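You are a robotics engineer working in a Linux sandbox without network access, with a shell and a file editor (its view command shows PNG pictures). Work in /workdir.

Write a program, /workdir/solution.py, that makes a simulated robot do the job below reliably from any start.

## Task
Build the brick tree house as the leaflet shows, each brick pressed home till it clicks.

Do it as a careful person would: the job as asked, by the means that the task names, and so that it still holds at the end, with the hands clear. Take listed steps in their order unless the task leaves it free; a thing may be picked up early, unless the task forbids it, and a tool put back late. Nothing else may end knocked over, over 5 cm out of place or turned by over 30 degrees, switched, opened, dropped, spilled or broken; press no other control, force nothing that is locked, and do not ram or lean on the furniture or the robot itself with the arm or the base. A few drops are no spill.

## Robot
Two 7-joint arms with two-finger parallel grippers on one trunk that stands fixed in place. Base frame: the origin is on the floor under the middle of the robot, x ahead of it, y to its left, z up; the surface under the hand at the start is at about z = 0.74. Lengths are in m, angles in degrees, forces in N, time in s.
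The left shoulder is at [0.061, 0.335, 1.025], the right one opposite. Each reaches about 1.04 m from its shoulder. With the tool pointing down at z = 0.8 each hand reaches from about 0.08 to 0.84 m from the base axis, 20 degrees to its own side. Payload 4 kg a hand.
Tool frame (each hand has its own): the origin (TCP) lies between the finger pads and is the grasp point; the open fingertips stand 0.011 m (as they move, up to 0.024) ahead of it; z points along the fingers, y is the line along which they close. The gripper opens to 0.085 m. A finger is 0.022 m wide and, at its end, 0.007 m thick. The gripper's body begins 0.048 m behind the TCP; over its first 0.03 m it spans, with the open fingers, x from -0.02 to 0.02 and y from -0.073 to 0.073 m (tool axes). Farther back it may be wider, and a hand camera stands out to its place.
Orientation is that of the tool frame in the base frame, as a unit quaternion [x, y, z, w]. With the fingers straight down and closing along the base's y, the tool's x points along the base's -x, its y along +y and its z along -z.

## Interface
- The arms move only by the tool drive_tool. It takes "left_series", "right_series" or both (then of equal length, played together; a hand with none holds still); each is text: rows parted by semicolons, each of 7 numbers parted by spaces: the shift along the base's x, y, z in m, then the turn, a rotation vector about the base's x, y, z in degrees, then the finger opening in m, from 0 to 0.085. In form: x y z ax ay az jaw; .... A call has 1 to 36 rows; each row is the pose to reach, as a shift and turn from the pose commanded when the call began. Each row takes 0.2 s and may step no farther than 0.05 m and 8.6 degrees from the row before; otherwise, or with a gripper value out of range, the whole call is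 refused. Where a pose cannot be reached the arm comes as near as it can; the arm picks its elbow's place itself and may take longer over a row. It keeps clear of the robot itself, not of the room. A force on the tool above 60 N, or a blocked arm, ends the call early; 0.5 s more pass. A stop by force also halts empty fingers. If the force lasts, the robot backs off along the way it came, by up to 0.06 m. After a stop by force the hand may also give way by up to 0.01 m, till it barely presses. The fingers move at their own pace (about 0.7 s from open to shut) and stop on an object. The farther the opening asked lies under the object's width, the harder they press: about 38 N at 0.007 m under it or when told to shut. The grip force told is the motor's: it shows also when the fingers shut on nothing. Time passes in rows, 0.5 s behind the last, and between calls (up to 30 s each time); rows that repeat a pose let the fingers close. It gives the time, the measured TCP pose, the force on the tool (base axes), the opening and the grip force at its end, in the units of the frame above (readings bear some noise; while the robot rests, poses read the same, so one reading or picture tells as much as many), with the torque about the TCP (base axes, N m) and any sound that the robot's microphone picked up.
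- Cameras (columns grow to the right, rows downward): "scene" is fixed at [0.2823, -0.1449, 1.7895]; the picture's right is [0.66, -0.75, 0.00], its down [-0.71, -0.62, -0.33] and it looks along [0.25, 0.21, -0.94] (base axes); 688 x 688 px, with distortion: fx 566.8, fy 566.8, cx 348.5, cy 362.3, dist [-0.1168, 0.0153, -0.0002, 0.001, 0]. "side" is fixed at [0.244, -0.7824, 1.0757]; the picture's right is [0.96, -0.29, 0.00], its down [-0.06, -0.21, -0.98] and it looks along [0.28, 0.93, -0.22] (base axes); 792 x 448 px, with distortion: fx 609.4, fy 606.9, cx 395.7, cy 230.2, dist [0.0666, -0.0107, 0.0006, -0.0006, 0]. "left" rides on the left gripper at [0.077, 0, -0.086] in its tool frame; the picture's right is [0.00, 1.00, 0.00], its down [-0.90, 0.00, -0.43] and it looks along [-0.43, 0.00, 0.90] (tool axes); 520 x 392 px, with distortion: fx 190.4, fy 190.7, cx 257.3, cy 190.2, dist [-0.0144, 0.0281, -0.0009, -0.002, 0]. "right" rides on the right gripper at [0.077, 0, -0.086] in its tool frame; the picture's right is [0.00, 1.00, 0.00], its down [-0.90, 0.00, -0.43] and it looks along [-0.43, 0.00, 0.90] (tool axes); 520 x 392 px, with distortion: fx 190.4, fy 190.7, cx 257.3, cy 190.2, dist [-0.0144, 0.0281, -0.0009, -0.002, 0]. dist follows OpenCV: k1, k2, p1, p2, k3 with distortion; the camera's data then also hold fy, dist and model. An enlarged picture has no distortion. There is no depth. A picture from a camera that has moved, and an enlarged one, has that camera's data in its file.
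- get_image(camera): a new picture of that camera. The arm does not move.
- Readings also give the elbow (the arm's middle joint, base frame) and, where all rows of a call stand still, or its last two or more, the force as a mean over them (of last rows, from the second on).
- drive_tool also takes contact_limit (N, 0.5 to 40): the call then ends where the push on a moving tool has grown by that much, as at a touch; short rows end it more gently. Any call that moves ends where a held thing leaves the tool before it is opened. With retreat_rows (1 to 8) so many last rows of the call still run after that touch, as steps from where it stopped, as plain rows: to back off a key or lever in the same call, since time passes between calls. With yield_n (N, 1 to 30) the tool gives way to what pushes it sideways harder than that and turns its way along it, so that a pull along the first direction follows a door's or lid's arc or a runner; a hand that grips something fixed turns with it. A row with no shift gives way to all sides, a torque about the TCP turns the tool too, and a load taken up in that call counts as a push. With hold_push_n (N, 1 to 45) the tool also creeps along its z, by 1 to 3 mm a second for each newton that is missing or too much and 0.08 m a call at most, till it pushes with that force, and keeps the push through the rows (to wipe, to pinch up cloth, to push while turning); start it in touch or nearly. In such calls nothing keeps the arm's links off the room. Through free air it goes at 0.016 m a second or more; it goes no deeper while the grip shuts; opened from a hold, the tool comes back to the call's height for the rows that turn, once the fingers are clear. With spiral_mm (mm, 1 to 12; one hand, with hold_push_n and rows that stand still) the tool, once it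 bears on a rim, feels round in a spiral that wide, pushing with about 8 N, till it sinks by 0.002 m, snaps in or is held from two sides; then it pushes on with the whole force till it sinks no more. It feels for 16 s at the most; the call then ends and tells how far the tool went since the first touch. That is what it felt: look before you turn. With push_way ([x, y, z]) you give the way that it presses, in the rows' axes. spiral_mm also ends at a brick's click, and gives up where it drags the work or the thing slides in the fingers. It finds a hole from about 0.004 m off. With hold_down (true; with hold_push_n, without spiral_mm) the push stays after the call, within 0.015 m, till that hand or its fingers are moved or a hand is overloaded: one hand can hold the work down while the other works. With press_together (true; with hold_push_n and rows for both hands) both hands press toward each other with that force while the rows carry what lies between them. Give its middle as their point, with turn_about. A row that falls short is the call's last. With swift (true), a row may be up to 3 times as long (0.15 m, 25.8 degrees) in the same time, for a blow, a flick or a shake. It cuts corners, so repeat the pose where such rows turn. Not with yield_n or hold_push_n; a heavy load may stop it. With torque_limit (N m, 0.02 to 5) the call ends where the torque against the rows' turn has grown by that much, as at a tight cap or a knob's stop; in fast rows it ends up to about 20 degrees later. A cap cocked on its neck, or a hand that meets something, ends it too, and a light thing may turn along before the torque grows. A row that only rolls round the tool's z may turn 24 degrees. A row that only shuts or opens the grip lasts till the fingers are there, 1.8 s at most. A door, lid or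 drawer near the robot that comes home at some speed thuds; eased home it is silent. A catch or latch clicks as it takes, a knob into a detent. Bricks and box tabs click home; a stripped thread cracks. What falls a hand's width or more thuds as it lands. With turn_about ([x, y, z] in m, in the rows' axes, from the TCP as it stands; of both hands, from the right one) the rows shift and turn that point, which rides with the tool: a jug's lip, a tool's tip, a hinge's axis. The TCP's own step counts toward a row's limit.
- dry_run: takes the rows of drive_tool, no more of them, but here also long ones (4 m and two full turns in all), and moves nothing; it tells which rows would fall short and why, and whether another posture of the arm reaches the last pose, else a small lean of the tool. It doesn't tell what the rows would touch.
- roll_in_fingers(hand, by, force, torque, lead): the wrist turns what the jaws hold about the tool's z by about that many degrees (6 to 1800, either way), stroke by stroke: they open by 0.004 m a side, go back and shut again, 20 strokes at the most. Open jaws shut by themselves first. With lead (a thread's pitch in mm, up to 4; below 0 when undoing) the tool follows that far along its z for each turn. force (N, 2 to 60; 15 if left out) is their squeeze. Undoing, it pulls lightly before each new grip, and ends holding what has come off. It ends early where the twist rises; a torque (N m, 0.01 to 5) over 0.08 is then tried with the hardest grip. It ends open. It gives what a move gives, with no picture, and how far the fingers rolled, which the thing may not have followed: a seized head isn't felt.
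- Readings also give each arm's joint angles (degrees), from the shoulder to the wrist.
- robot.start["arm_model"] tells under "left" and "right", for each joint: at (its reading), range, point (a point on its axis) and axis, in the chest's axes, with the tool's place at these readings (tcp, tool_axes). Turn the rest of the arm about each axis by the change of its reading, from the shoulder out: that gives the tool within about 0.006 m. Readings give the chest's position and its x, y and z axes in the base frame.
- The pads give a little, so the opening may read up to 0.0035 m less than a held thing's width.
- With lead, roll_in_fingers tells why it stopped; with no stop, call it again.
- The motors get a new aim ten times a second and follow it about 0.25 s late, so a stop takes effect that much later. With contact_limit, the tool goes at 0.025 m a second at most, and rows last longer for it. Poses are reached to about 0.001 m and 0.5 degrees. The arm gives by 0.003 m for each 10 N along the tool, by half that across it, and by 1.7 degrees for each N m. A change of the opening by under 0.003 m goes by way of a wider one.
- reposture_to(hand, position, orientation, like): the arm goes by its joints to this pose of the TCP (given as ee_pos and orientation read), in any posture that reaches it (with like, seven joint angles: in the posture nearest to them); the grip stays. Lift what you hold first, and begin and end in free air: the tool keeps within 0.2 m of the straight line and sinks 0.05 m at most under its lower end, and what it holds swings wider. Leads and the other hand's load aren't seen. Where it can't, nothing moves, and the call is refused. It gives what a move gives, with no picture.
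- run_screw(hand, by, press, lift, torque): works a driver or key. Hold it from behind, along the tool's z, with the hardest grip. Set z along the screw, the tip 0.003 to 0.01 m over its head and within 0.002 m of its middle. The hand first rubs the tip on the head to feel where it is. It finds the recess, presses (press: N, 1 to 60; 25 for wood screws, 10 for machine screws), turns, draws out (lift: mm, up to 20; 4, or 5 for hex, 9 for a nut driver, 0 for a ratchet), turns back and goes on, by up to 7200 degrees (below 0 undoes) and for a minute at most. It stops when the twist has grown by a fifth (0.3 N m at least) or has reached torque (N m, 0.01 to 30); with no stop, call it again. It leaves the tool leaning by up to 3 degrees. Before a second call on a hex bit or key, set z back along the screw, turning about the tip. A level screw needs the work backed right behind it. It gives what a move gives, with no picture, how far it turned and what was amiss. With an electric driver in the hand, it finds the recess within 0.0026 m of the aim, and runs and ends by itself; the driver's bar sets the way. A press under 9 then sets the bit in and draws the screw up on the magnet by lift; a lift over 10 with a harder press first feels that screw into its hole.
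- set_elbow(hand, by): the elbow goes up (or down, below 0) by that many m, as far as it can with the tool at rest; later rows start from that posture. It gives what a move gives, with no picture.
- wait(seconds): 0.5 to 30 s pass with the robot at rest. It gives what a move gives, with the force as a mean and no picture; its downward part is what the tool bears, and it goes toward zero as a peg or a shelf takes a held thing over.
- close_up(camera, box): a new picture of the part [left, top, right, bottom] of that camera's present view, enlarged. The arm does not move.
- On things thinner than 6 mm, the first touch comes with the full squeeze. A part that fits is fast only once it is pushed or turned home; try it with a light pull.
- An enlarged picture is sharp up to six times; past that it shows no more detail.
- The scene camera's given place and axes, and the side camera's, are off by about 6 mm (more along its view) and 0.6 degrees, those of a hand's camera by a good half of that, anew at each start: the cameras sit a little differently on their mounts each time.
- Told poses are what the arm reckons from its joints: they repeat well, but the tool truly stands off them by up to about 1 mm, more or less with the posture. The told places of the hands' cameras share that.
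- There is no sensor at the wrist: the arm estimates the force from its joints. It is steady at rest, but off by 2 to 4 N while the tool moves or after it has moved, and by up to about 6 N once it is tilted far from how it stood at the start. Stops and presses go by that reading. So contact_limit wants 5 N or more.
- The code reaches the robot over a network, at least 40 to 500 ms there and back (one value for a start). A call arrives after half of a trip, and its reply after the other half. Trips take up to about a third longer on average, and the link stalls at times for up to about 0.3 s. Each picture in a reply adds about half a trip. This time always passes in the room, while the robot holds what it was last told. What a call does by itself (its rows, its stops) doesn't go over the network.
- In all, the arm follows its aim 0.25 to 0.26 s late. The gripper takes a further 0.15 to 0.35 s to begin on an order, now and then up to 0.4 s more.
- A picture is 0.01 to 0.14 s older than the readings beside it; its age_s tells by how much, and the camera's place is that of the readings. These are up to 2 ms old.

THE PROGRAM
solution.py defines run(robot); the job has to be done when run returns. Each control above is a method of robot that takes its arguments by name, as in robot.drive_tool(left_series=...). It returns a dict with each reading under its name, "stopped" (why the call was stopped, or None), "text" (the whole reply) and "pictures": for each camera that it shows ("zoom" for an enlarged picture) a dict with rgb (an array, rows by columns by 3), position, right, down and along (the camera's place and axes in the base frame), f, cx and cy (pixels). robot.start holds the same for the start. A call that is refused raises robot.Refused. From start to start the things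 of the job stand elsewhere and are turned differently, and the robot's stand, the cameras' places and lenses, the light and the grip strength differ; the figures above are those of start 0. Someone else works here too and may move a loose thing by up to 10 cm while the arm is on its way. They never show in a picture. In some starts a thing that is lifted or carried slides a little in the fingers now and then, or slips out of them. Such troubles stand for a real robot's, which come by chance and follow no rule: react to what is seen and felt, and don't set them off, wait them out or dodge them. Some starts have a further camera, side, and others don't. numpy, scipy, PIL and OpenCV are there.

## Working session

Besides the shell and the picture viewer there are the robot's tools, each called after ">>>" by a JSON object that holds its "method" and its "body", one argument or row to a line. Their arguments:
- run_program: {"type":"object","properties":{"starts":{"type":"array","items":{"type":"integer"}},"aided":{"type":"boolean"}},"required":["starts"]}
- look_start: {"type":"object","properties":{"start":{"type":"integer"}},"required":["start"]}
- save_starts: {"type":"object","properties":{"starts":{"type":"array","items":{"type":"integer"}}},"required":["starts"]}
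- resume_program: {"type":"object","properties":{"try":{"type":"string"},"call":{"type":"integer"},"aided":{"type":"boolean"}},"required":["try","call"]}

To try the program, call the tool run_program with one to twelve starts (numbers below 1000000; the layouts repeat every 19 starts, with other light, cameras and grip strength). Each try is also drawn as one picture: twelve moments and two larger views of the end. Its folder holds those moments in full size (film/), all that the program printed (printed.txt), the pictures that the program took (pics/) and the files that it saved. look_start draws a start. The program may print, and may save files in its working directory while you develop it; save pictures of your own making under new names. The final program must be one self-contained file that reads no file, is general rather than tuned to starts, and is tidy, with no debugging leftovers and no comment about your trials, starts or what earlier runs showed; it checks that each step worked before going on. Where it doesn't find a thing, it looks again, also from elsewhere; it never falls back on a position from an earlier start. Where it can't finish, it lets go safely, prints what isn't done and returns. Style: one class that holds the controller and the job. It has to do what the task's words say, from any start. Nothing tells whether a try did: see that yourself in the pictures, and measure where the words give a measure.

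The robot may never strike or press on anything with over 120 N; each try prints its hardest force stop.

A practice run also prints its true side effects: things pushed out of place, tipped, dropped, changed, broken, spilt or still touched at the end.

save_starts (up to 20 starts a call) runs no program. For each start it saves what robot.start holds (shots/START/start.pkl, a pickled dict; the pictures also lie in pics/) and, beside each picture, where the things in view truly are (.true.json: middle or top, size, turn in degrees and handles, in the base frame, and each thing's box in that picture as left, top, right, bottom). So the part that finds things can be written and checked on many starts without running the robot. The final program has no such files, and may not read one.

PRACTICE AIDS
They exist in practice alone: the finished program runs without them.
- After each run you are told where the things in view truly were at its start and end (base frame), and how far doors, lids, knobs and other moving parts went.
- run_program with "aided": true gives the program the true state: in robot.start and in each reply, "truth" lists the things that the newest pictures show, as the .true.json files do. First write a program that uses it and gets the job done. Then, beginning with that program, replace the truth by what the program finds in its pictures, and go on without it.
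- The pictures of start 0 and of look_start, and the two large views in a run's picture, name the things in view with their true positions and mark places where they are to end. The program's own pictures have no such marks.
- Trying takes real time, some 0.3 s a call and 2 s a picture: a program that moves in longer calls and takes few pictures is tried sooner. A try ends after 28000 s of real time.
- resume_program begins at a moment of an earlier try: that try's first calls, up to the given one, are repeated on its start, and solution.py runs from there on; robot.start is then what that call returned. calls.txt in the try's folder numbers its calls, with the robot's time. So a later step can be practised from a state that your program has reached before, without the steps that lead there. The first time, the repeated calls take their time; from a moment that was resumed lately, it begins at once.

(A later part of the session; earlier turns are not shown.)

>>> {"method": "run_program", "body": {
  "starts": [10,48],
  "aided": true
}}

```text
start 10: the program ran to its end; ended at 192 s after 116 calls; force stops 1, the hardest at 60 N; side effects: none; picture: runs/027_start10/film.png
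truly, at the start (base frame, m): green base plate middle [0.536, 0.155, 0.756], turned -123.0 degrees; brown two-by-two brick middle [0.502, 0.518, 0.763], turned -9.0 degrees; brown two-by-two brick middle [0.494, 0.427, 0.763], turned 119.0 degrees; brown two-by-two brick middle [0.813, -0.068, 0.763], turned -150.0 degrees; brown two-by-two brick middle [0.691, 0.348, 0.763], turned -23.0 degrees; orange two-by-eight building plate middle [0.634, -0.275, 0.756], turned -165.0 degrees; red two-by-four brick middle [0.604, -0.113, 0.763], turned 160.0 degrees; brown two-by-two brick middle [0.522, 0.366, 0.763], turned 124.0 degrees; yellow two-by-two brick middle [0.649, 0.499, 0.763], turned -19.0 degrees; red two-by-two brick middle [0.578, -0.202, 0.763], turned -63.0 degrees; brown two-by-two brick middle [0.707, 0.235, 0.763], turned 112.0 degrees; blue two-by-two sloped brick middle [0.791, 0.31, 0.763], turned -74.0 degrees; blue two-by-two sloped brick middle [0.461, -0.064, 0.752], turned 117.0 degrees; green two-by-six brick middle [0.819, 0.179, 0.763], turned -105.0 degrees; light green two-by-four brick middle [0.791, -0.154, 0.763], turned -169.0 degrees; green two-by-two brick middle [0.738, 0.099, 0.763], turned -165.0 degrees
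truly, at the end (base frame, m): green base plate middle [0.536, 0.155, 0.756], turned -123.0 degrees; brown two-by-two brick middle [0.502, 0.518, 0.763], turned -9.0 degrees; brown two-by-two brick middle [0.494, 0.427, 0.763], turned 119.0 degrees; brown two-by-two brick middle [0.614, -0.027, 0.763], turned -129.0 degrees; brown two-by-two brick middle [0.691, 0.348, 0.763], turned -23.0 degrees; orange two-by-eight building plate middle [0.634, -0.275, 0.756], turned -165.0 degrees; red two-by-four brick middle [0.604, -0.113, 0.763], turned 160.0 degrees; brown two-by-two brick middle [0.522, 0.366, 0.763], turned 124.0 degrees; yellow two-by-two brick middle [0.649, 0.499, 0.763], turned -19.0 degrees; red two-by-two brick middle [0.578, -0.202, 0.763], turned -63.0 degrees; brown two-by-two brick middle [0.707, 0.235, 0.763], turned 112.0 degrees; blue two-by-two sloped brick middle [0.709, 0.43, 0.763], turned -79.0 degrees; blue two-by-two sloped brick middle [0.461, -0.064, 0.752], turned 117.0 degrees; green two-by-six brick middle [0.795, 0.121, 0.763], turned -105.0 degrees; light green two-by-four brick middle [0.651, -0.068, 0.763], turned -150.0 degrees; green two-by-two brick middle [0.738, 0.099, 0.763], turned -165.0 degrees
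DRAG green 2x6@[820 180 761] tilt0 yaw75 m0.73 [-180.7 -129.9   -0. ]
   expected green 2x6@[820 180 761] tilt0 yaw75 m0.73 lean 20
   found None
DRAG brown 2x2@[813 -68 761] tilt0 yaw30 m0.73 [-213.9   38.1   -0. ]
   expected brown 2x2@[601 -29 761] tilt0 yaw30 m0.73 lean 20
   found brown 2x2@[614 -28 761] tilt0 yaw51 m0.67
DRAG light green 2x4@[ 791 -154  761] tilt0 yaw11 m0.66 [-251.9  143.9   -0. ]
   expected light green 2x4@[636 -64 761] tilt0 yaw11 m0.66 lean 10
   found light green 2x4@[650 -68 761] tilt0 yaw30 m0.67
DRAG blue slope@[791 311 761] tilt0 yaw-74 m0.69 [-92.3 119.1  -0. ]
   expected blue slope@[703 427 761] tilt0 yaw-74 m0.69 lean 10
   found blue slope@[708 431 761] tilt0 yaw-79 m0.83

start 48: the program ran to its end; ended at 234 s after 126 calls; force stops 0; side effects: none; picture: runs/027_start48/film.png
truly, at the start (base frame, m): green base plate middle [0.536, 0.155, 0.756], turned -123.0 degrees; brown two-by-two brick middle [0.502, 0.518, 0.763], turned -9.0 degrees; brown two-by-two brick middle [0.494, 0.427, 0.763], turned 119.0 degrees; brown two-by-two brick middle [0.813, -0.068, 0.763], turned -150.0 degrees; brown two-by-two brick middle [0.691, 0.348, 0.763], turned -23.0 degrees; orange two-by-eight building plate middle [0.634, -0.275, 0.756], turned -165.0 degrees; red two-by-four brick middle [0.604, -0.113, 0.763], turned 160.0 degrees; brown two-by-two brick middle [0.522, 0.366, 0.763], turned 124.0 degrees; yellow two-by-two brick middle [0.649, 0.499, 0.763], turned -19.0 degrees; red two-by-two brick middle [0.578, -0.202, 0.763], turned -63.0 degrees; brown two-by-two brick middle [0.707, 0.235, 0.763], turned 112.0 degrees; blue two-by-two sloped brick middle [0.791, 0.31, 0.763], turned -74.0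 degrees; blue two-by-two sloped brick middle [0.461, -0.064, 0.752], turned 117.0 degrees; green two-by-six brick middle [0.819, 0.179, 0.763], turned -105.0 degrees; light green two-by-four brick middle [0.791, -0.154, 0.763], turned -169.0 degrees; green two-by-two brick middle [0.738, 0.099, 0.763], turned -165.0 degrees
truly, at the end (base frame, m): green base plate middle [0.536, 0.155, 0.756], turned -123.0 degrees; brown two-by-two brick middle [0.502, 0.518, 0.763], turned -10.0 degrees; brown two-by-two brick middle [0.494, 0.427, 0.763], turned 118.0 degrees; brown two-by-two brick middle [0.559, -0.026, 0.763], turned -123.0 degrees; brown two-by-two brick middle [0.691, 0.348, 0.763], turned -23.0 degrees; orange two-by-eight building plate middle [0.634, -0.275, 0.756], turned -165.0 degrees; red two-by-four brick middle [0.502, -0.063, 0.763], turned 135.0 degrees; brown two-by-two brick middle [0.522, 0.366, 0.763], turned 124.0 degrees; yellow two-by-two brick middle [0.649, 0.499, 0.763], turned -19.0 degrees; red two-by-two brick middle [0.578, -0.202, 0.763], turned -63.0 degrees; brown two-by-two brick middle [0.707, 0.235, 0.763], turned 112.0 degrees; blue two-by-two sloped brick middle [0.664, 0.299, 0.763], turned -61.0 degrees; blue two-by-two sloped brick middle [0.458, -0.064, 0.752], turned 121.0 degrees; green two-by-six brick middle [0.643, 0.074, 0.763], turned -87.0 degrees; light green two-by-four brick middle [0.538, -0.094, 0.763], turned -135.0 degrees; green two-by-two brick middle [0.613, 0.052, 0.763], turned -177.0 degrees
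DRAG green 2x6@[819 181 761] tilt0 yaw75 m0.70 [-176.4 -111.4   -0. ]
   expected green 2x6@[647  71 761] tilt0 yaw75 m0.70 lean 21
   found green 2x6@[643  77 761] tilt0 yaw93 m0.63
DRAG brown 2x2@[813 -68 761] tilt0 yaw30 m0.71 [-269.7   38.4   -0. ]
   expected brown 2x2@[547 -28 761] tilt0 yaw30 m0.71 lean 21
   found brown 2x2@[559 -27 761] tilt0 yaw57 m0.67
DRAG blue slope@[790 312 761] tilt0 yaw-74 m0.72 [-147.2  -22.1   -0. ]
   expected blue slope@[646 289 761] tilt0 yaw-74 m0.72 lean 10
   found blue slope@[664 301 761] tilt0 yaw-61 m0.69
DRAG light green 2x4@[ 791 -155  761] tilt0 yaw11 m0.71 [-267.6   64.8   -0. ]
   expected light green 2x4@[526 -90 761] tilt0 yaw11 m0.71 lean 11
   found light green 2x4@[538 -95 761] tilt0 yaw45 m0.68
```

```bash
cd /workdir/runs/027_start10; sed -n '/DRAG green/,/DRAG brown/p' trace.txt | cut -c1-420; grep -n "drag" trace.txt | cut -c1-200 | tail -22
```

```text
  107 c63   DRAG green 2x6@[820 180 761] tilt0 yaw75 m0.73 [-180.7 -129.9   -0. ]
  112 c65      drive drag left to [831.1 215.9 825.3] err [-0.2  0.5 -0.7] 0.2deg F [0.6, 0.2, -1.0] T [0.05, 0.25, -0.13] w 0.0 J   []
  112 c66      drive drag left to [831.1 215.9 825.3] err [-0.1  0.2 -0.5] 0.2deg F [1.2, 0.0, -1.4] T [0.03, 0.28, -0.07] w 0.0 J   []
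  116 c67      drive drag left to [831.1 215.9 784.3] err [ 0.5  0.5 -0.8] 0.3deg F [1.3, -0.7, -0.4] T [0.13, 0.33, 0.08] w 0.0 J   []
  117 c68      drive drag left to [831.1 215.9 824.3] err [ 0.5  0.3 -0.3] 0.3deg F [1.0, 0.4, -1.9] T [-0.11, 0.23, -0.13] w 0.0 J   []
  119 c71     pic 16 inspect left [820. 180. 761.] 0.18
  119 c71      fresh:  | missing 1
  131 c76     pic 17 inspect right [810. -67. 761.] 0.13
  131 c76      fresh: brown 2x2@[813 -68 761] tilt0 yaw30 m0.73 | missing 1
  131 c76   DRAG brown 2x2@[813 -68 761] tilt0 yaw30 m0.73 [-213.9   38.1   -0. ]
46:  112 c65      drive drag left to [831.1 215.9 825.3] err [-0.2  0.5 -0.7] 0.2deg F [0.6, 0.2, -1.0] T [0.05, 0.25, -0.13] w 0.0 J   []
47:  112 c66      drive drag left to [831.1 215.9 825.3] err [-0.1  0.2 -0.5] 0.2deg F [1.2, 0.0, -1.4] T [0.03, 0.28, -0.07] w 0.0 J   []
48:  116 c67      drive drag left to [831.1 215.9 784.3] err [ 0.5  0.5 -0.8] 0.3deg F [1.3, -0.7, -0.4] T [0.13, 0.33, 0.08] w 0.0 J   []
49:  117 c68      drive drag left to [831.1 215.9 824.3] err [ 0.5  0.3 -0.3] 0.3deg F [1.0, 0.4, -1.9] T [-0.11, 0.23, -0.13] w 0.0 J   []
55:  134 c78      drive drag right to [827.4 -67.9 825.4] err [-0.1 -0.1 -0.3] 0.4deg F [-0.1, -1.1, 0.7] T [0.01, -0.14, -0.08] w 0.0 J   []
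56:  135 c79      drive drag right to [827.4 -67.9 825.4] err [ 0.   0.  -0.1] 0.4deg F [0.1, -1.1, 0.4] T [0.02, -0.12, -0.1] w 0.0 J   []
57:  138 c80      drive drag right to [827.4 -67.9 784.4] err [ 0.2 -0.3 16. ] 0.4deg F [0.4, -1.2, 0.5] T [0.07, -0.15, -0.06] w 0.0 J  stopped in row 12 (right hand): the force on the tool changed b
58:  145 c82      drive drag right to [613.7 -30.1 800.4] err [ 1.8  0.8 -4.3] 0.8deg F [2.3, -0.3, 8.1] T [-0.07, -0.04, -0.14] w 0.0 J   []
59:  146 c83      drive drag right to [615.5 -29.3 836.1] err [-2.6 -0.9 -6.1] 0.5deg F [0.2, -1.0, 0.2] T [0.07, -0.03, -0.16] w 0.0 J   []
60:  147 c84      drive drag right to [615.5 -29.3 836.1] err [ 0.2 -0.3  0.5] 0.4deg F [-1.5, 1.0, -1.2] T [-0.22, -0.38, -0.28] w 0.0 J   []
66:  154 c92      drive drag right to [ 807.3 -158.3  824.5] err [0.5 0.4 0.4] 0.4deg F [-1.2, -1.1, 0.1] T [-0.05, -0.31, -0.08] w 0.0 J   []
67:  155 c93      drive drag right to [ 807.3 -158.3  824.5] err [0.4 0.4 0.4] 0.4deg F [-1.4, -1.2, -0.5] T [-0.02, -0.31, -0.09] w 0.0 J   []
68:  158 c94      drive drag right to [ 807.3 -158.3  783.5] err [ 0.3  0.2 15.9] 0.4deg F [-0.7, -1.4, 2.2] T [-0.08, -0.14, -0.04] w 0.0 J  stopped in row 11 (right hand): the force on the tool chan
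69:  164 c96      drive drag right to [555.7 -14.2 799.4] err [ 96.3 -53.9  -1.8] 0.5deg F [-1.0, -0.8, 3.6] T [0.09, -0.03, -0.05] w 0.0 J  stopped in row 7 (right hand): the force on the tool passed
70:  166 c97      drive drag right to [652.  -68.1 837.6] err [ 0.4  0.2 -0.3] 0.1deg F [0.1, -1.4, 1.6] T [0.18, -0.19, -0.1] w 0.0 J   []
76:  179 c107     drive drag left to [806.  302.5 824.6] err [ 0.6  0.4 -0.6] 0.5deg F [-0.3, -0.3, -1.6] T [0.1, 0.11, -0.14] w 0.0 J   []
77:  179 c108     drive drag left to [806.  302.5 824.6] err [ 0.6  0.4 -0.8] 0.5deg F [0.0, -0.4, -1.3] T [0.07, 0.12, -0.09] w 0.0 J   []
78:  183 c109     drive drag left to [806.  302.5 783.6] err [ 0.6 -1.   5.3] 0.5deg F [0.3, -0.3, -0.9] T [0.09, 0.24, 0.0] w 0.0 J  stopped in row 14 (left hand): the force on the tool changed by as
79:  189 c111     drive drag left to [714.3 420.6 788.9] err [ 3.6 -1.7  2.8] 0.7deg F [2.5, -3.1, 8.5] T [-0.03, 0.2, -0.12] w 0.0 J   []
80:  190 c112     drive drag left to [717.9 418.9 831.7] err [-3.8  2.8 -8.2] 0.7deg F [0.3, -0.1, -2.1] T [0.07, 0.18, -0.18] w 0.0 J   []
81:  191 c113     drive drag left to [717.9 418.9 831.7] err [ 0.  -0.1 -0.3] 0.5deg F [0.4, 0.3, -1.0] T [-0.09, 0.19, -0.08] w 0.0 J   []
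```

View /workdir/runs/027_start10/film.png

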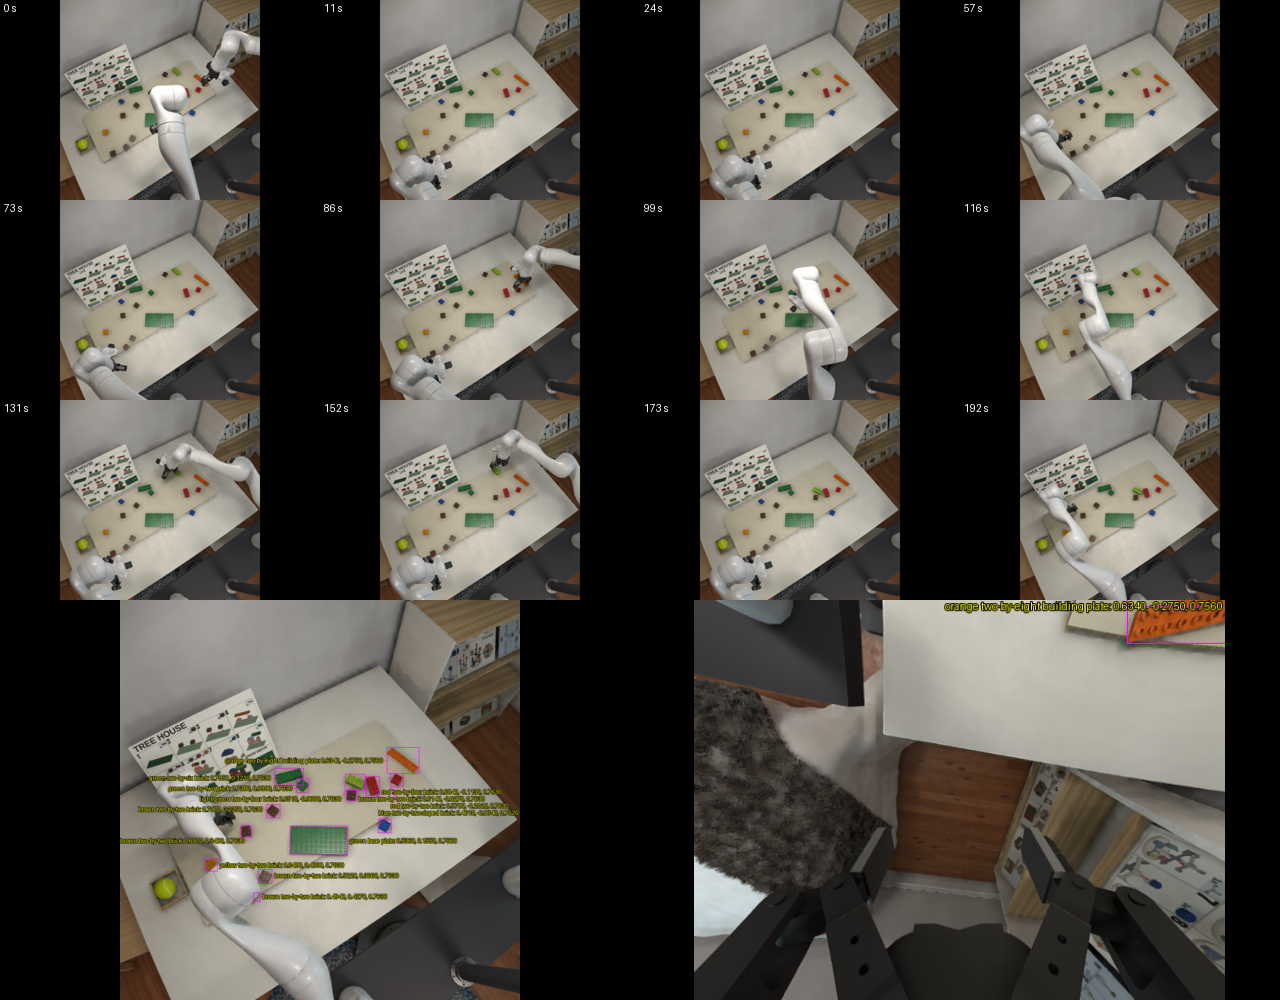

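```bash
cd /workdir/w; wc -l p*.py; cat mk.sh; cat p1_geometry.py
```

```text
  237 p1_geometry.py
  186 p2_fit.py
  293 p3_find.py
  177 p4_arm.py
  848 p5_job.py
 1741 total
#!/bin/bash
# mk.sh [extra dev files]: builds solution.py
cd /workdir/w; cat p1_geometry.py p2_fit.py p3_find.py p4_arm.py p5_job.py "$@" > ../solution.py; python3 -m pyflakes ../solution.py 2>/dev/null; python3 -c "import ast;ast.parse(open('../solution.py').read())"; wc -l ../solution.py
"""Build the brick tree house of the leaflet with two arms and their hand cameras.

Poses are 4 x 4 matrices. A part's own frame has its origin in the middle of its underside,
x along its length (a slope falls toward +x) and z along its studs.
"""
from collections import Counter
from contextlib import suppress
from functools import lru_cache
from itertools import islice, product
from types import SimpleNamespace

import cv2
import numpy as np
from scipy.spatial import KDTree
from scipy.spatial.distance import cdist
from scipy.spatial.transform import Rotation

# ---------------------------------------------------------------- the bricks and the leaflet

PITCH, PLAY = 0.016, 0.0004
BRICK, PLATE, SLOPE_LIP = 0.0192, 0.0064, 0.0066
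STUD_HEIGHT, STUD_RADIUS, STUD_BORE = 0.0042, 0.0046, 0.0029
WALL, TUBE_RADII = 0.0029, (0.0049, 0.0065)

# kind: colour, studs along, studs across, height
KINDS = {
    "base plate": ("green", 12, 6, PLATE),
    "brown 2x2": ("brown", 2, 2, BRICK),
    "orange 2x8": ("orange", 8, 2, PLATE),
    "red 2x4": ("red", 4, 2, BRICK),
    "red 2x2": ("red", 2, 2, BRICK),
    "yellow 2x2": ("yellow", 2, 2, BRICK),
    "blue slope": ("blue", 2, 2, BRICK),
    "green 2x6": ("green", 6, 2, BRICK),
    "light green 2x4": ("light green", 4, 2, BRICK),
    "green 2x2": ("green", 2, 2, BRICK),
}

# The leaflet's steps 2 to 10. All parts stand on the base plate's two middle rows.
# kind, first stud column (of 0 to 11), bricks beneath, plates beneath, turn
LEAFLET = [
    ("brown 2x2", 2, 0, 1, 0), ("brown 2x2", 8, 0, 1, 0),
    ("brown 2x2", 2, 1, 1, 0), ("brown 2x2", 8, 1, 1, 0),
    ("orange 2x8", 2, 2, 1, 0),
    ("red 2x4", 2, 2, 2, 0), ("brown 2x2", 8, 2, 2, 0),
    ("yellow 2x2", 2, 3, 2, 0), ("red 2x2", 4, 3, 2, 0), ("brown 2x2", 8, 3, 2, 0),
    ("blue slope", 2, 4, 2, 180), ("blue slope", 4, 4, 2, 0),
    ("green 2x6", 6, 4, 2, 0),
    ("light green 2x4", 7, 5, 2, 0),
    ("green 2x2", 8, 6, 2, 0),
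]


# ---------------------------------------------------------------- poses and shapes

UP = np.array([0, 0, 1.0])


def pose(place=(0, 0, 0), turn=(0, 0, 0)):
    """A pose from a position and a rotation matrix or a rotation vector in degrees."""
    result = np.eye(4)
    turn = np.asarray(turn, float)
    result[:3, :3] = turn if turn.ndim == 2 else Rotation.from_rotvec(turn, degrees=True).as_matrix()
    result[:3, 3] = place
    return result


def inverse(frame):
    return pose(-frame[:3, :3].T @ frame[:3, 3], frame[:3, :3].T)


def apply(frame, points):
    return np.asarray(points) @ frame[:3, :3].T + frame[:3, 3]


def turn_of(frame):
    return Rotation.from_matrix(frame[:3, :3]).as_rotvec(degrees=True)


def shifted(frame, shift):
    return pose(frame[:3, 3] + shift, frame[:3, :3])


def length(vector):
    return float(np.linalg.norm(vector))


def unit(vectors):
    vectors = np.asarray(vectors, float)
    return vectors / np.maximum(np.linalg.norm(vectors, axis=-1, keepdims=True), 1e-12)


def angle_between(a, b):
    return float(np.degrees(np.arccos(np.clip(unit(a) @ unit(b), -1, 1))))


def turn_between(a, b):
    """The shortest turn from one direction to another, as a rotation vector in degrees."""
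    return unit(np.cross(a, b)) * angle_between(a, b)


def apart(a, b):
    """The distance and the angle between two poses."""
    return length(a[:3, 3] - b[:3, 3]), length(turn_of(inverse(a) @ b))


def wrapped(degrees):
    return (degrees + 180) % 360 - 180


def box_corners(low, high):
    return np.array(list(product(*zip(low, high))), float)


def box_planes(low, high):
    """The planes (normal, offset) of a box; inside is where normal . point < offset."""
    return np.c_[np.r_[np.eye(3), -np.eye(3)], np.r_[high, np.negative(low)]]


@lru_cache(None)
def shape(kind):
    """The solid of a kind of part, with points along all the edges that a camera can see of it."""
    colour, columns, rows, height = KINDS[kind]
    x, y = (columns * PITCH - PLAY) / 2, (rows * PITCH - PLAY) / 2
    sloped = kind == "blue slope"
    profile = [(-x, 0), (x, 0)] + ([(x, SLOPE_LIP), (0, height)] if sloped else [(x, height)]) + [(-x, height)]
    profile = np.array([(a, 0, b) for a, b in profile])
    studs = np.array([((i - (columns - 1) / 2) * PITCH, (j - (rows - 1) / 2) * PITCH)
                      for i in range(1 if sloped else columns) for j in range(rows)])
    across = np.array([0, 1.0, 0])
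    samples = []

    def line(a, b, first, second, role):
        count = max(2, round(length(b - a) / 0.002))
        for share in (np.arange(count) + 0.5) / count:
            samples.append(np.r_[a + share * (b - a), unit(b - a), first, second, role])

    def circle(centre, radius, face, role, walled=False):
        for angle in np.radians(np.arange(15, 360, 30)):
            out = np.array([np.cos(angle), np.sin(angle), 0])
            samples.append(np.r_[centre + radius * out, np.cross(UP, out), face, out if walled else face, role])

    normals = unit(np.cross(across, np.roll(profile, -1, 0) - profile))
    for i, corner in enumerate(profile):
        line(corner - y * across, corner + y * across, normals[i - 1], normals[i], 0)
        for side in (-across, across):
            line(corner + y * side, profile[(i + 1) % len(profile)] + y * side, normals[i], side, 0)
    for stud in studs:
        circle(np.r_[stud, height + STUD_HEIGHT], STUD_RADIUS, UP, 1, walled=True)
        circle(np.r_[stud, height + STUD_HEIGHT], STUD_BORE, UP, 1)
        circle(np.r_[stud, height], STUD_RADIUS, UP, 2, walled=True)
    if rows == 2:
        rim = np.array([(-1, -1, 0), (1, -1, 0), (1, 1, 0), (-1, 1, 0)]) * (x - WALL, y - WALL, 0)
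        for i in range(4):
            line(rim[i - 1], rim[i], -UP, -UP, 1)
        for i, radius in product(range(columns - 1), TUBE_RADII):
            circle(np.array([(i + 1 - columns / 2) * PITCH, 0, 0]), radius, -UP, 1)
    samples = np.array(samples)
    body = np.r_[profile - y * across, profile + y * across]
    tops = samples[(samples[:, 12] == 1) & (samples[:, 2] > height) & (samples[:, 11] == 0), :3]
    box = np.array([(-x, -y, 0), (x, y, height + STUD_HEIGHT)])
    grid = np.array(list(product(*(np.linspace(a, b, 2 + int((b - a) / 0.006)) for a, b in box.T))))
    return SimpleNamespace(
        colour=colour, half=np.array([x, y, height / 2]), height=height, sloped=sloped, studs=studs,
        centre=np.array([0, 0, height / 2]), body=body, outline=np.r_[body, tops],
        period=360 if sloped else 90 if columns == rows else 180,
        box=box, skin=grid[np.isclose(grid[:, None], box).any((1, 2))],
        planes=np.r_[np.c_[normals, (normals * profile).sum(1)], [(0, 1, 0, y), (0, -1, 0, y)]],
        points=samples[:, :3], tangents=samples[:, 3:6], faces=(samples[:, 6:9], samples[:, 9:12]),
        on_body=samples[:, 12] == 0, concave=samples[:, 12] == 2)


def slot(step):
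    """Where a step of the leaflet puts its part, in the base plate's frame."""
    kind, column, bricks, plates, turn = LEAFLET[step]
    return pose(((column + KINDS[kind][1] / 2 - 6) * PITCH, 0, bricks * BRICK + plates * PLATE), (0, 0, turn))


def placed(kind, frame):
    return SimpleNamespace(kind=kind, pose=frame, merit=0.6)


def lowest(kind, frame):
    return float(apply(frame, shape(kind).outline)[:, 2].min())


def centre_of(part):
    return apply(part.pose, shape(part.kind).centre)


def skin_of(parts):
    """Points all over the boxes round some parts."""
    return np.concatenate([np.zeros((0, 3))] + [apply(part.pose, shape(part.kind).skin) for part in parts])


def assembly(steps):
    """The base plate and the parts of so many steps, as (kind, pose in the base plate's frame)."""
    return [("base plate", np.eye(4))] + [(LEAFLET[i][0], slot(i)) for i in range(steps)]


def open_studs(steps):
    """The feet of the studs that are still bare after so many steps, in the base plate's frame."""
    feet = np.concatenate([apply(place, [(*stud, shape(kind).height) for stud in shape(kind).studs])
                           for kind, place in assembly(steps)])
    for step in range(steps):
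        feet = feet[~beneath(step, feet)]
    return feet


def beneath(step, feet):
    return (np.abs(apply(inverse(slot(step)), feet)) < (*shape(LEAFLET[step][0]).half[:2], 0.001)).all(1)


@lru_cache(None)
def studs_under(step):
    """The feet of the studs that a step's part is pressed onto."""
    feet = open_studs(step)
    return feet[beneath(step, feet)]


def fingertip(opening):
    """How far the fingertips stand ahead of the TCP; they swing on links as they close."""
    return 0.024 - 0.057 + np.sqrt(0.057 ** 2 - (opening / 2 - 0.0063) ** 2)


@lru_cache(None)
def hand_boxes(opening):
    """Boxes (low, high) in the tool frame: eight hold the fingers, three the wrist and its camera."""
    tip, half = fingertip(opening), opening / 2
    finger = [((-0.011, half, tip - 0.004), (0.011, half + 0.007, tip)),
              ((-0.011, half, tip - 0.038), (0.011, half + 0.013, tip - 0.004)),
              ((-0.018, half - 0.002, tip - 0.056), (0.018, half + 0.029, tip - 0.038)),
              ((-0.020, 0.0, -0.095), (0.020, max(0.062, half + 0.031), tip - 0.056))]
    mirrored = [((a[0], -b[1], a[2]), (b[0], -a[1], b[2])) for a, b in finger]
    return np.array(finger + mirrored + [((-0.056, -0.045, -0.330), (0.040, 0.045, -0.080)),
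                                         ((0.040, -0.016, -0.135), (0.098, 0.016, -0.080)),
                                         ((0.040, -0.050, -0.330), (0.085, 0.050, -0.135))])
```

```bash
cd /workdir/w; sed -n 1,420p p5_job.py
```

```text
# ---------------------------------------------------------------- the controller and the job

HOVER = 0.030
LEAD_IN = 0.0033  # a part that has found its studs rests so far above its place till it is pressed
MAX_TROUBLES = 8
PATIENCE = 3000  # s after which the job is given up
SWERVE = 0.22  # an arm that presses down gives way outward by this share of what it gives upward
SEARCH_SPOTS = [(0.57, 0.01), (0.74, 0.01), (0.74, -0.24), (0.57, -0.24),
                (0.57, 0.26), (0.74, 0.26), (0.74, 0.51), (0.57, 0.51)]


class TreeHouseBuilder:
    """Drives the arms, keeps a map of the parts and builds the leaflet's model part by part.

    A step that goes wrong raises RuntimeError; the job then frees the hand and looks again.
    """

    def __init__(self, robot):
        self.robot, self.readings = robot, robot.start
        self.lens = {hand: robot.start["pictures"][hand] for hand in SIDES}
        self.mount = {hand: inverse(self.tool(hand)) @ camera_of(self.lens[hand]) for hand in SIDES}
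        self.offset = {hand: np.zeros(3) for hand in SIDES}
        self.aim = {hand: self.tool(hand) for hand in SIDES}
        self.jaw = dict.fromkeys(SIDES, WIDE)
        self.hand = None
        self.goal = None
        self.avoid = []
        self.held = None
        self.board = None
        self.plate = None
        self.loose = []
        self.leads = []
        self.lane = np.zeros((0, 3))
        self.ready = False
        self.built = 0
        self.clicks = 0
        self.overlooked = 0

    # ------------------------------------------------------------ moving

    def tool(self, hand):
        return pose(self.readings[f"{hand}_ee_pos"], Rotation.from_quat(self.readings[f"{hand}_orientation"]).as_matrix())

    def series(self, path):
        """Some poses of the working hand, as the argument of drive_tool or dry_run."""
        aim, turn, rows = self.aim[self.hand], np.zeros(3), []
        for tool in path:
            short = turn_of(tool @ inverse(aim))
            ways = np.array([short, short - 360 * unit(short)])
            turn = ways[np.linalg.norm(ways - turn, axis=1).argmin()]
            rows.append((*(tool - aim)[:3, 3], *turn, self.jaw[self.hand]))
        return {f"{self.hand}_series": ";".join(" ".join(f"{value:.5f}" for value in row) for row in rows)}

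    def drive(self, path, **options):
        """Send the working hand through some poses; gives the reason if it was stopped."""
        hand = self.hand
        for first in range(0, len(path), 22):
            rows = path[first:first + 22]
            self.readings = self.robot.drive_tool(**self.series(rows), **options)
            stopped = self.readings["stopped"]
            self.clicks += "click" in self.readings.get("heard", "")
            self.aim[hand] = self.tool(hand) if stopped else rows[-1]
            if self.held and abs(self.readings[f"{hand}_grip_width"] - self.held.width) > 0.004:
                raise RuntimeError(f"the {self.held.kind} is not between the fingers")
            if stopped:
                return stopped
        return None

    def path_to(self, *goals, step=0.045):
        hand = self.hand
        return path_through(hand, [self.aim[hand], *goals], step, np.array(self.readings[f"{hand}_elbow"]))

    def move(self, *goals, step=0.045, **options):
        """Go through free air, and make up for it where the tool ends up off the last goal."""
        self.goal = goals[-1]
        for _ in range(3):
            stopped = self.drive(self.path_to(*goals, step=step) + [goals[-1]], **options)
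            if stopped and "left the tool" in stopped:
                continue
            if stopped:
                raise RuntimeError(f"the {self.hand} hand met something")
            distance, angle = apart(self.tool(self.hand), goals[-1])
            if distance < 0.002 and angle < 1.2:
                return
            self.aim[self.hand], goals = self.tool(self.hand), goals[-1:]
        raise RuntimeError(f"the {self.hand} hand falls short")

    def set_jaw(self, opening):
        self.jaw[self.hand] = min(opening, WIDE)
        self.drive([self.aim[self.hand]])

    def rise(self, height):
        self.move(drawn_in(self.hand, shifted(self.aim[self.hand], height * UP)), step=0.02)

    def room(self, tool, obstacles):
        """The least gap between the working hand with its load and the things round it."""
        opening = self.held.width if self.held else self.jaw[self.hand]
        room, corners = gap(hand_boxes(opening), tool, obstacles), apply(tool, hand_corners(opening))
        if self.held:
            solid, frame = shape(self.held.kind), tool @ inverse(self.held.tool)
            room, corners = min(room, gap(solid.box[None], frame, obstacles)), np.r_[corners, apply(frame, solid.body)]
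        if self.board is None:
            return room
        return min(room, corners[:, 2].min() - BOARD - 0.01, 0.03 - intrusion(self.board, corners))

    def route(self, goal):
        """The way up, across and down to a pose, as low as the things on the way allow."""
        ends, obstacles, routes = (self.aim[self.hand], goal), self.obstacles(), []
        funnels = [(end, self.room(end, obstacles)) for end in ends]

        def spare(tool):
            wanted = min(room + np.dot(apart(tool, end), (0.4, 0.0005)) for end, room in funnels)
            return self.room(tool, obstacles) - min(wanted, 0.022)

        for height in (0, *np.arange(BOARD + 0.08, BOARD + 0.27, 0.03)):
            goals = [drawn_in(self.hand, shifted(end, (height - end[2, 3]) * UP))
                     for end in ends if end[2, 3] < height] + [goal]
            routes.append((min(spare(tool) for tool in self.path_to(*goals, step=0.02)), goals))
            if routes[-1][0] > -0.002:
                break
        return max(routes, key=lambda route: round(route[0], 3))[1]

    def arrives(self, goals):
        """Whether the arm, as it stands, would get to the last of some poses."""
        path = self.path_to(*goals)
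        path = path[::-1][::1 + len(path) // 37][::-1]
        return f" {len(path)} (row" not in self.robot.dry_run(**self.series(path))["text"]

    def unwind(self):
        """Lift the hand and take the arm to its rest by its joints, out of whatever posture it is in."""
        hand, rest = self.hand, rest_pose(self.hand)
        self.drive(self.path_to(drawn_in(hand, shifted(self.aim[hand], (rest - self.aim[hand])[2, 3] * UP))))
        self.readings = self.robot.reposture_to(hand=hand, position=rest[:3, 3].tolist(), like=REST_JOINTS,
                                                orientation=Rotation.from_matrix(rest[:3, :3]).as_quat().tolist())
        self.aim[hand] = self.tool(hand)

    def travel(self, goal):
        """Go to a pose round the things in the way."""
        self.goal, goals = goal, self.route(goal)
        if not self.arrives(goals):
            self.unwind()
            goals = self.route(goal)
            if not self.arrives(goals):
                raise RuntimeError(f"the {self.hand} hand wouldn't get there")
        self.move(*goals)

    def effort(self, hand, tool):
        """The cost of a tool pose: the arm's strain, and more where this step has been tried in vain."""
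        return strain(hand, tool) + 2 * sum(side == hand and np.less(apart(tool, goal), (0.06, 25)).all()
                                            for side, goal in self.avoid)

    def park(self):
        """Take the working hand off to its own side."""
        if self.hand:
            self.travel(rest_pose(self.hand))
        self.hand = None

    def use(self, hand):
        if hand != self.hand:
            self.park()
            self.hand = hand

    # ------------------------------------------------------------ looking

    def structure(self):
        if self.plate is None:
            return []
        return [placed(kind, self.plate.pose @ place) for kind, place in assembly(self.built)]

    def in_hand(self):
        return [placed(self.held.kind, self.tool(self.hand) @ inverse(self.held.tool))] if self.held else []

    def forget(self, part):
        self.loose = [other for other in self.loose if other is not part]

    def obstacles(self, but=None):
        return skin_of(self.structure() + [part for part in self.loose if part is not but])

    def picture(self, point, span):
        """An enlarged picture from the working hand that shows so many m round a point."""
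        hand, lens = self.hand, self.lens[self.hand]
        local = apply(inverse(self.tool(hand) @ self.mount[hand]), point)
        size = np.array(lens["rgb"].shape[1::-1])
        half = size / 2 / np.clip(size[1] * local[2] / lens["f"] / span, 1.05, 6)
        middle = np.clip(lens["f"] * local[:2] / local[2] + (lens["cx"], lens["cy"]), half, size - half)
        reply = self.robot.close_up(camera=hand, box=np.r_[middle - half, middle + half].round(1).tolist())
        return make_view(reply["pictures"]["zoom"], self.offset[hand], self.tool(hand),
                         round(self.readings[f"{hand}_grip_width"], 3))

    def look_at(self, point, span, yaw=None, hand=None):
        """Bring a camera over a point, the higher the more it is to show, and take a picture."""
        point = np.asarray(point, float)
        nearest = min(SIDES, key=lambda side: range_of(side, point) - 0.06 * (side == self.hand))
        self.use(self.hand if self.held else hand or nearest)
        if not self.held:
            self.jaw[self.hand] = WIDE
        yaw = posture(self.hand, self.aim[self.hand]).yaw if yaw is None else yaw
        obstacles = self.obstacles()
        for farther in (0, 0.04, 0.08):
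            distance = span + farther
            for stance in stances(self.hand, point, yaw):
                tool = stance @ pose((0.06 - 0.3 * distance, 0, 0.086 - distance) if span < 0.2 else
                                     (-0.037, 0, 0.106 - distance))
                if self.effort(self.hand, tool) < 2 and self.room(tool, obstacles) > 0.02:
                    self.travel(tool)
                    return self.picture(point, span)
        raise RuntimeError("no camera gets near enough")

    def grounded(self, view, part):
        """Slide a part along the line of sight till it rests on the table or the board beneath it."""
        outline = apply(part.pose, shape(part.kind).outline)
        foot = centre_of(part) if lies_flat(part) else outline[outline[:, 2].argmin()]
        drop = outline[:, 2].min() - ground_under(self.board, foot)
        if abs(drop) < 0.011 and not (self.plate and part.kind != "base plate" and over(foot, self.plate, 0.004)):
            ray = centre_of(part) - view.camera[:3, 3]
            part.pose = shifted(part.pose, -drop * ray / ray[2])
        return part

    def in_play(self, point):
        """Whether a part can lie there: on or near the board, but not on the leaflet that stands behind it."""
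        x, y, _ = apply(inverse(self.board), point)
        return inside_board(self.board, point) > -0.12 and (y < -0.05 or x < BOARD_HALF[0] + 0.02)

    def absorb(self, view):
        """Bring the map of loose parts up to date with a picture; gives the parts seen whole in it."""
        structure, view.model = self.structure() + self.in_hand(), area_of(view, self.structure())
        blockers = solids_of(part for part in structure if part.kind != "base plate")
        found, patches = recognise(view, structure)
        for part in list(self.loose):
            others = blockers + solids_of(other for other in self.loose if other is not part)
            if share_seen(view, part.kind, part.pose, others) > 0.9:
                found.append(levelled(view, sighting(view, part.kind, part.pose, others, 0.006), others))
                part.merit -= 0.05
                if part.merit < 0.4 or share_coloured(view, part) < 0.4:
                    self.forget(part)
        fresh = []
        for part in sorted(found, key=lambda part: -part.merit - (part.kind == "base plate")):
            rivals = fresh + [other for other in self.loose if other.kind != part.kind and other.merit > part.merit]
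            afloat = lowest(part.kind, part.pose) > BOARD + 0.02
            if (part.merit > 0.5 + 0.12 * afloat and part.seen > 0.9 and self.in_play(centre_of(part))
                    and not any(same_place(part, other) for other in rivals)):
                fresh.append(self.grounded(view, part))
        self.loose = [part for part in self.loose if not any(same_place(part, other) for other in fresh)] + fresh
        for part in fresh:
            if part.kind == "base plate":
                self.forget(part)
                self.plate = self.plate or part
        if self.plate:
            self.loose = [part for part in self.loose if not over(centre_of(part), self.plate, 0.004)
                          or lowest(part.kind, part.pose) > centre_of(self.plate)[2]]
        self.leads += [patch for patch in patches if 0.0003 < patch.area < 0.03 and self.in_play(patch.place)]
        return [part for part in self.loose if any(part is other for other in fresh)]

    def note_lost(self, kind, place):
        """Have the next search begin at the place where a part went missing."""
        self.leads.append(SimpleNamespace(colour=shape(kind).colour, area=np.inf, place=np.r_[place[:2], BOARD]))

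    def missing(self):
        """The kinds of the parts still to be built in that the map doesn't hold."""
        wanted = Counter(kind for kind, *_ in LEAFLET[self.built:]) - Counter(part.kind for part in self.loose)
        return ["base plate"] * (self.plate is None) + list(wanted.elements())

    def survey(self):
        """Look over the whole work area, to find the board and the parts."""
        views = [self.look_at((*spot, BOARD), 0.32, 0, "left" if spot[1] > 0.1 else "right") for spot in SEARCH_SPOTS]
        strength, board = find_board(views)
        if strength < 30:
            raise RuntimeError("the building board is not in sight")
        self.board = board
        for view in views:
            self.absorb(view)

    def search_model(self, side):
        """Look at one side of the model for the missing parts, which may have fallen onto it."""
        across, top = side * self.plate.pose[:3, 1], skin_of(self.structure())[:, 2].max()
        view = self.look_at((*self.plate.pose[:2, 3], (top + BOARD) / 2), 0.199,
                            np.degrees(np.arctan2(across[1], across[0])))
        self.absorb(view)
        for kind in set(self.missing()):
            part = fallen_onto(view, kind, self.fit_plate(view, self.plate.pose).pose, self.built)
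            if part and part.merit > 0.5:
                self.loose.append(part)

    def take_stock(self):
        """Search while parts are missing: where one was lost or its colour seen, on the model, then all round."""
        spots = [(apply(self.board, (x, y, 0)), yaw) for x, y, yaw in
                 product((-0.22, -0.04, 0.14), (-0.48, -0.24, 0, 0.24, 0.48), (100, -100))]
        origin, visited = self.tool(self.hand or "left")[:3, 3], []
        sides = [1, -1] * any(lead.area == np.inf and over(lead.place, self.plate, 0.1) for lead in self.leads)
        while len(self.missing()) > self.overlooked or self.stuck():
            colours = {shape(kind).colour for kind in self.missing()}
            leads = [lead for lead in self.leads if lead.colour in colours
                     and not any(length(lead.place - other) < 0.03 for other in visited)
                     and (lead.area == np.inf or not any(over(lead.place, part, 0.015) for part in self.loose))]
            if leads and len(visited) < 16:
                lead = max(leads, key=lambda lead: (inside_board(self.board, lead.place) > -0.04, lead.area))
                visited.append(lead.place)
                self.absorb(self.look_at(lead.place, 0.32 if lead.area > 0.005 else 0.19, 70 * (-1) ** len(visited)))
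            elif sides:
                self.search_model(sides.pop())
            elif spots:
                spots.sort(key=lambda spot: (spot[1], -length(spot[0] - origin)))
                spot, yaw = spots.pop()
                self.absorb(self.look_at(spot, 0.32, yaw))
            elif self.stuck():
                raise LookupError(f"not found: {', '.join(self.missing())}")
            else:
                self.overlooked = len(self.missing())
        self.leads = []

    def stuck(self):
        return self.plate is None or not any(part.kind == LEAFLET[self.built][0] for part in self.loose)

    def inspect(self, part, hand, yaw):
        """Look closely at a part; gives it as it lies now, or None where it has gone."""
        before = None
        for turn in (0, 110, -110):
            span = 0.11 + 2 * shape(part.kind).half[0] * 0.75 + 0.03 * (turn != 0)
            fresh = self.absorb(self.look_at(centre_of(part), min(span, 0.199), yaw + turn, hand))
            near = [other for other in fresh if other.kind == part.kind and length(centre_of(other) - centre_of(part)) < 0.03]
            if near:
                part = max(near, key=lambda other: other.merit)
                confirmed = before is not None and angle_between(before[:3, 2], part.pose[:3, 2]) < 12
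                if confirmed or part.merit > 0.6 and part.pose[2, 2] > 0.85:
                    return part
                before = part.pose
            elif not any(other is part for other in self.loose):
                break
        else:
            if before is not None:
                return part
        self.forget(part)
        return self.note_lost(part.kind, centre_of(part))

    def calibrate(self, hand):
        """Measure how far a hand's camera sits off its told place, from three looks at one flat part."""
        flat = [part for part in self.loose if part.pose[2, 2] > 0.999 and inside_board(self.board, centre_of(part)) > 0.01]
        for part in sorted(flat, key=lambda part: abs(range_of(hand, centre_of(part)) - 0.52))[:5]:
            way = centre_of(part) - shoulder(hand)
            rows, seen = [np.c_[0.02 * np.eye(3), np.zeros((3, 2))]], [np.zeros(3)]
            for turn in (-110, 0, 110):
                view = self.look_at(centre_of(part), 0.16, np.degrees(np.arctan2(way[1], way[0])) + turn, hand)
                found = sighting(view, part.kind, part.pose, (), 0.014, (0.3, 0.3, 8))
                if found.merit > 0.5:
                    rows.append(np.c_[view.camera[:3, :3], -np.eye(3)[:, :2]])
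                    seen.append((BOARD + shape(part.kind).half[2]) * UP - centre_of(found) + centre_of(part) * (1, 1, 0))
            rows, seen = np.concatenate(rows), np.concatenate(seen)
            solution = np.linalg.lstsq(rows, seen, rcond=None)[0]
            if len(seen) == 12 and np.abs(rows @ solution - seen).max() < 0.002:
                self.offset[hand] = self.offset[hand] + solution[:3]
                return

    def fit_plate(self, view, frame, things=(), tilt=0.3):
        """Fit the base plate with all that is built on it. Its studs also match a row off, so try the next rows."""
        def best_of(starts):
            return max((fit(view, assembly(self.built), start, (0.004, 0.004, 0.003, tilt, tilt, 3), COARSE + FINE[-2:],
                            solids_of([*things, *self.loose]), search) for start, search in starts),
                       key=lambda found: found.support)

        best = best_of([(frame, 0.0), (frame, 0.006)])
        for _ in range(4):
            hopped = best_of([(best.pose @ pose(PITCH * np.array([x, y, 0])), 0.004)
                              for x, y in ((1, 0), (-1, 0), (0, 1), (0, -1))])
            if hopped.score < best.score + 0.02 or hopped.support < best.support:
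                break
            best = hopped
        return best

    def find_plate(self):
        """Look for the base plate round its last place, and measure it afresh."""
        point, hand = centre_of(self.plate), self.hand or "left"
        for turn, span in ((0, 0.30), (90, 0.42), (-90, 0.30), (180, 0.42)):
            view = self.look_at(point, span, posture(hand, self.aim[hand]).yaw + turn)
            evidence = evidence_for(view, "green", view.hidden | area_of(view, self.loose + self.in_hand()))
            for _ in range(3):
                guesses = [frame for *_, frame in outline_guesses(view, "base plate", evidence, project(view, point))]
                point = apply(guesses[0], shape("base plate").centre)
            starts = [self.plate.pose] + [frame @ pose(turn=(0, 0, half)) for frame in guesses[:3] for half in (0, 180)]
            best = max((self.fit_plate(view, frame, self.in_hand(), 3) for frame in starts),
                       key=lambda found: found.score - apart(found.pose, self.plate.pose)[1] / 9000)
            if min(best.rim, best.score) > 0.45 and share_seen(view, "base plate", best.pose, ()) > 0.9:
                self.plate = self.grounded(view, placed("base plate", best.pose))
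                self.loose = [part for part in self.loose if not sunk_into(part, self.structure())]
                return
        raise RuntimeError("the base plate is not in sight")

    # ------------------------------------------------------------ planning

    def fit_hand(self, hand, tool, width, obstacles):
        """The opening with which a hand fits round a part, and a cost; None where it doesn't fit."""
        cost = self.effort(hand, tool)
        if cost == np.inf:
            return None
        for play in (0.008, 0.004):
            opening = min(width + 2 * play, WIDE)
            corners = apply(tool, np.r_[hand_corners(width), hand_corners(opening)])
            room = min(gap(hand_boxes(jaw), tool, obstacles) for jaw in (width, opening))
            if room > 0.002 and (corners[:, 2] - ground_under(self.board, corners)).min() > 0.0004:
                cost += 100 * intrusion(self.board, corners) + 0.003 / room + (play < 0.008)
                return SimpleNamespace(opening=opening, cost=cost)
        return None

    def seat_for(self, hand, step, grip, plate):
        """The easiest tool pose that puts a gripped part into its place in the model, with a cost."""
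        found = []
        for turn in range(0, 360, shape(LEAFLET[step][0]).period):
            tool = plate @ slot(step) @ pose(turn=(0, 0, turn)) @ grip.tool
            if abs(tool[:3, 1] @ plate[:3, 1]) > 0.9:
                cost = max(self.effort(hand, tool), strain(hand, shifted(tool, HOVER * UP)))
                found.append(SimpleNamespace(tool=tool, cost=cost))
        return min((seat for seat in found if seat.cost < np.inf), key=lambda seat: seat.cost, default=None)

    def builders(self, plate, spare=0.0):
        """The hands that reach all of the model with the tool upright, were the base plate at this pose."""
        trunks = apply(plate, [slot(0)[:3, 3], slot(1)[:3, 3]])
        return [hand for hand in SIDES if np.all(np.abs(range_of(hand, trunks) - 0.525) < 0.15 - spare)]

    def borne(self, plate, spare=0.0):
```

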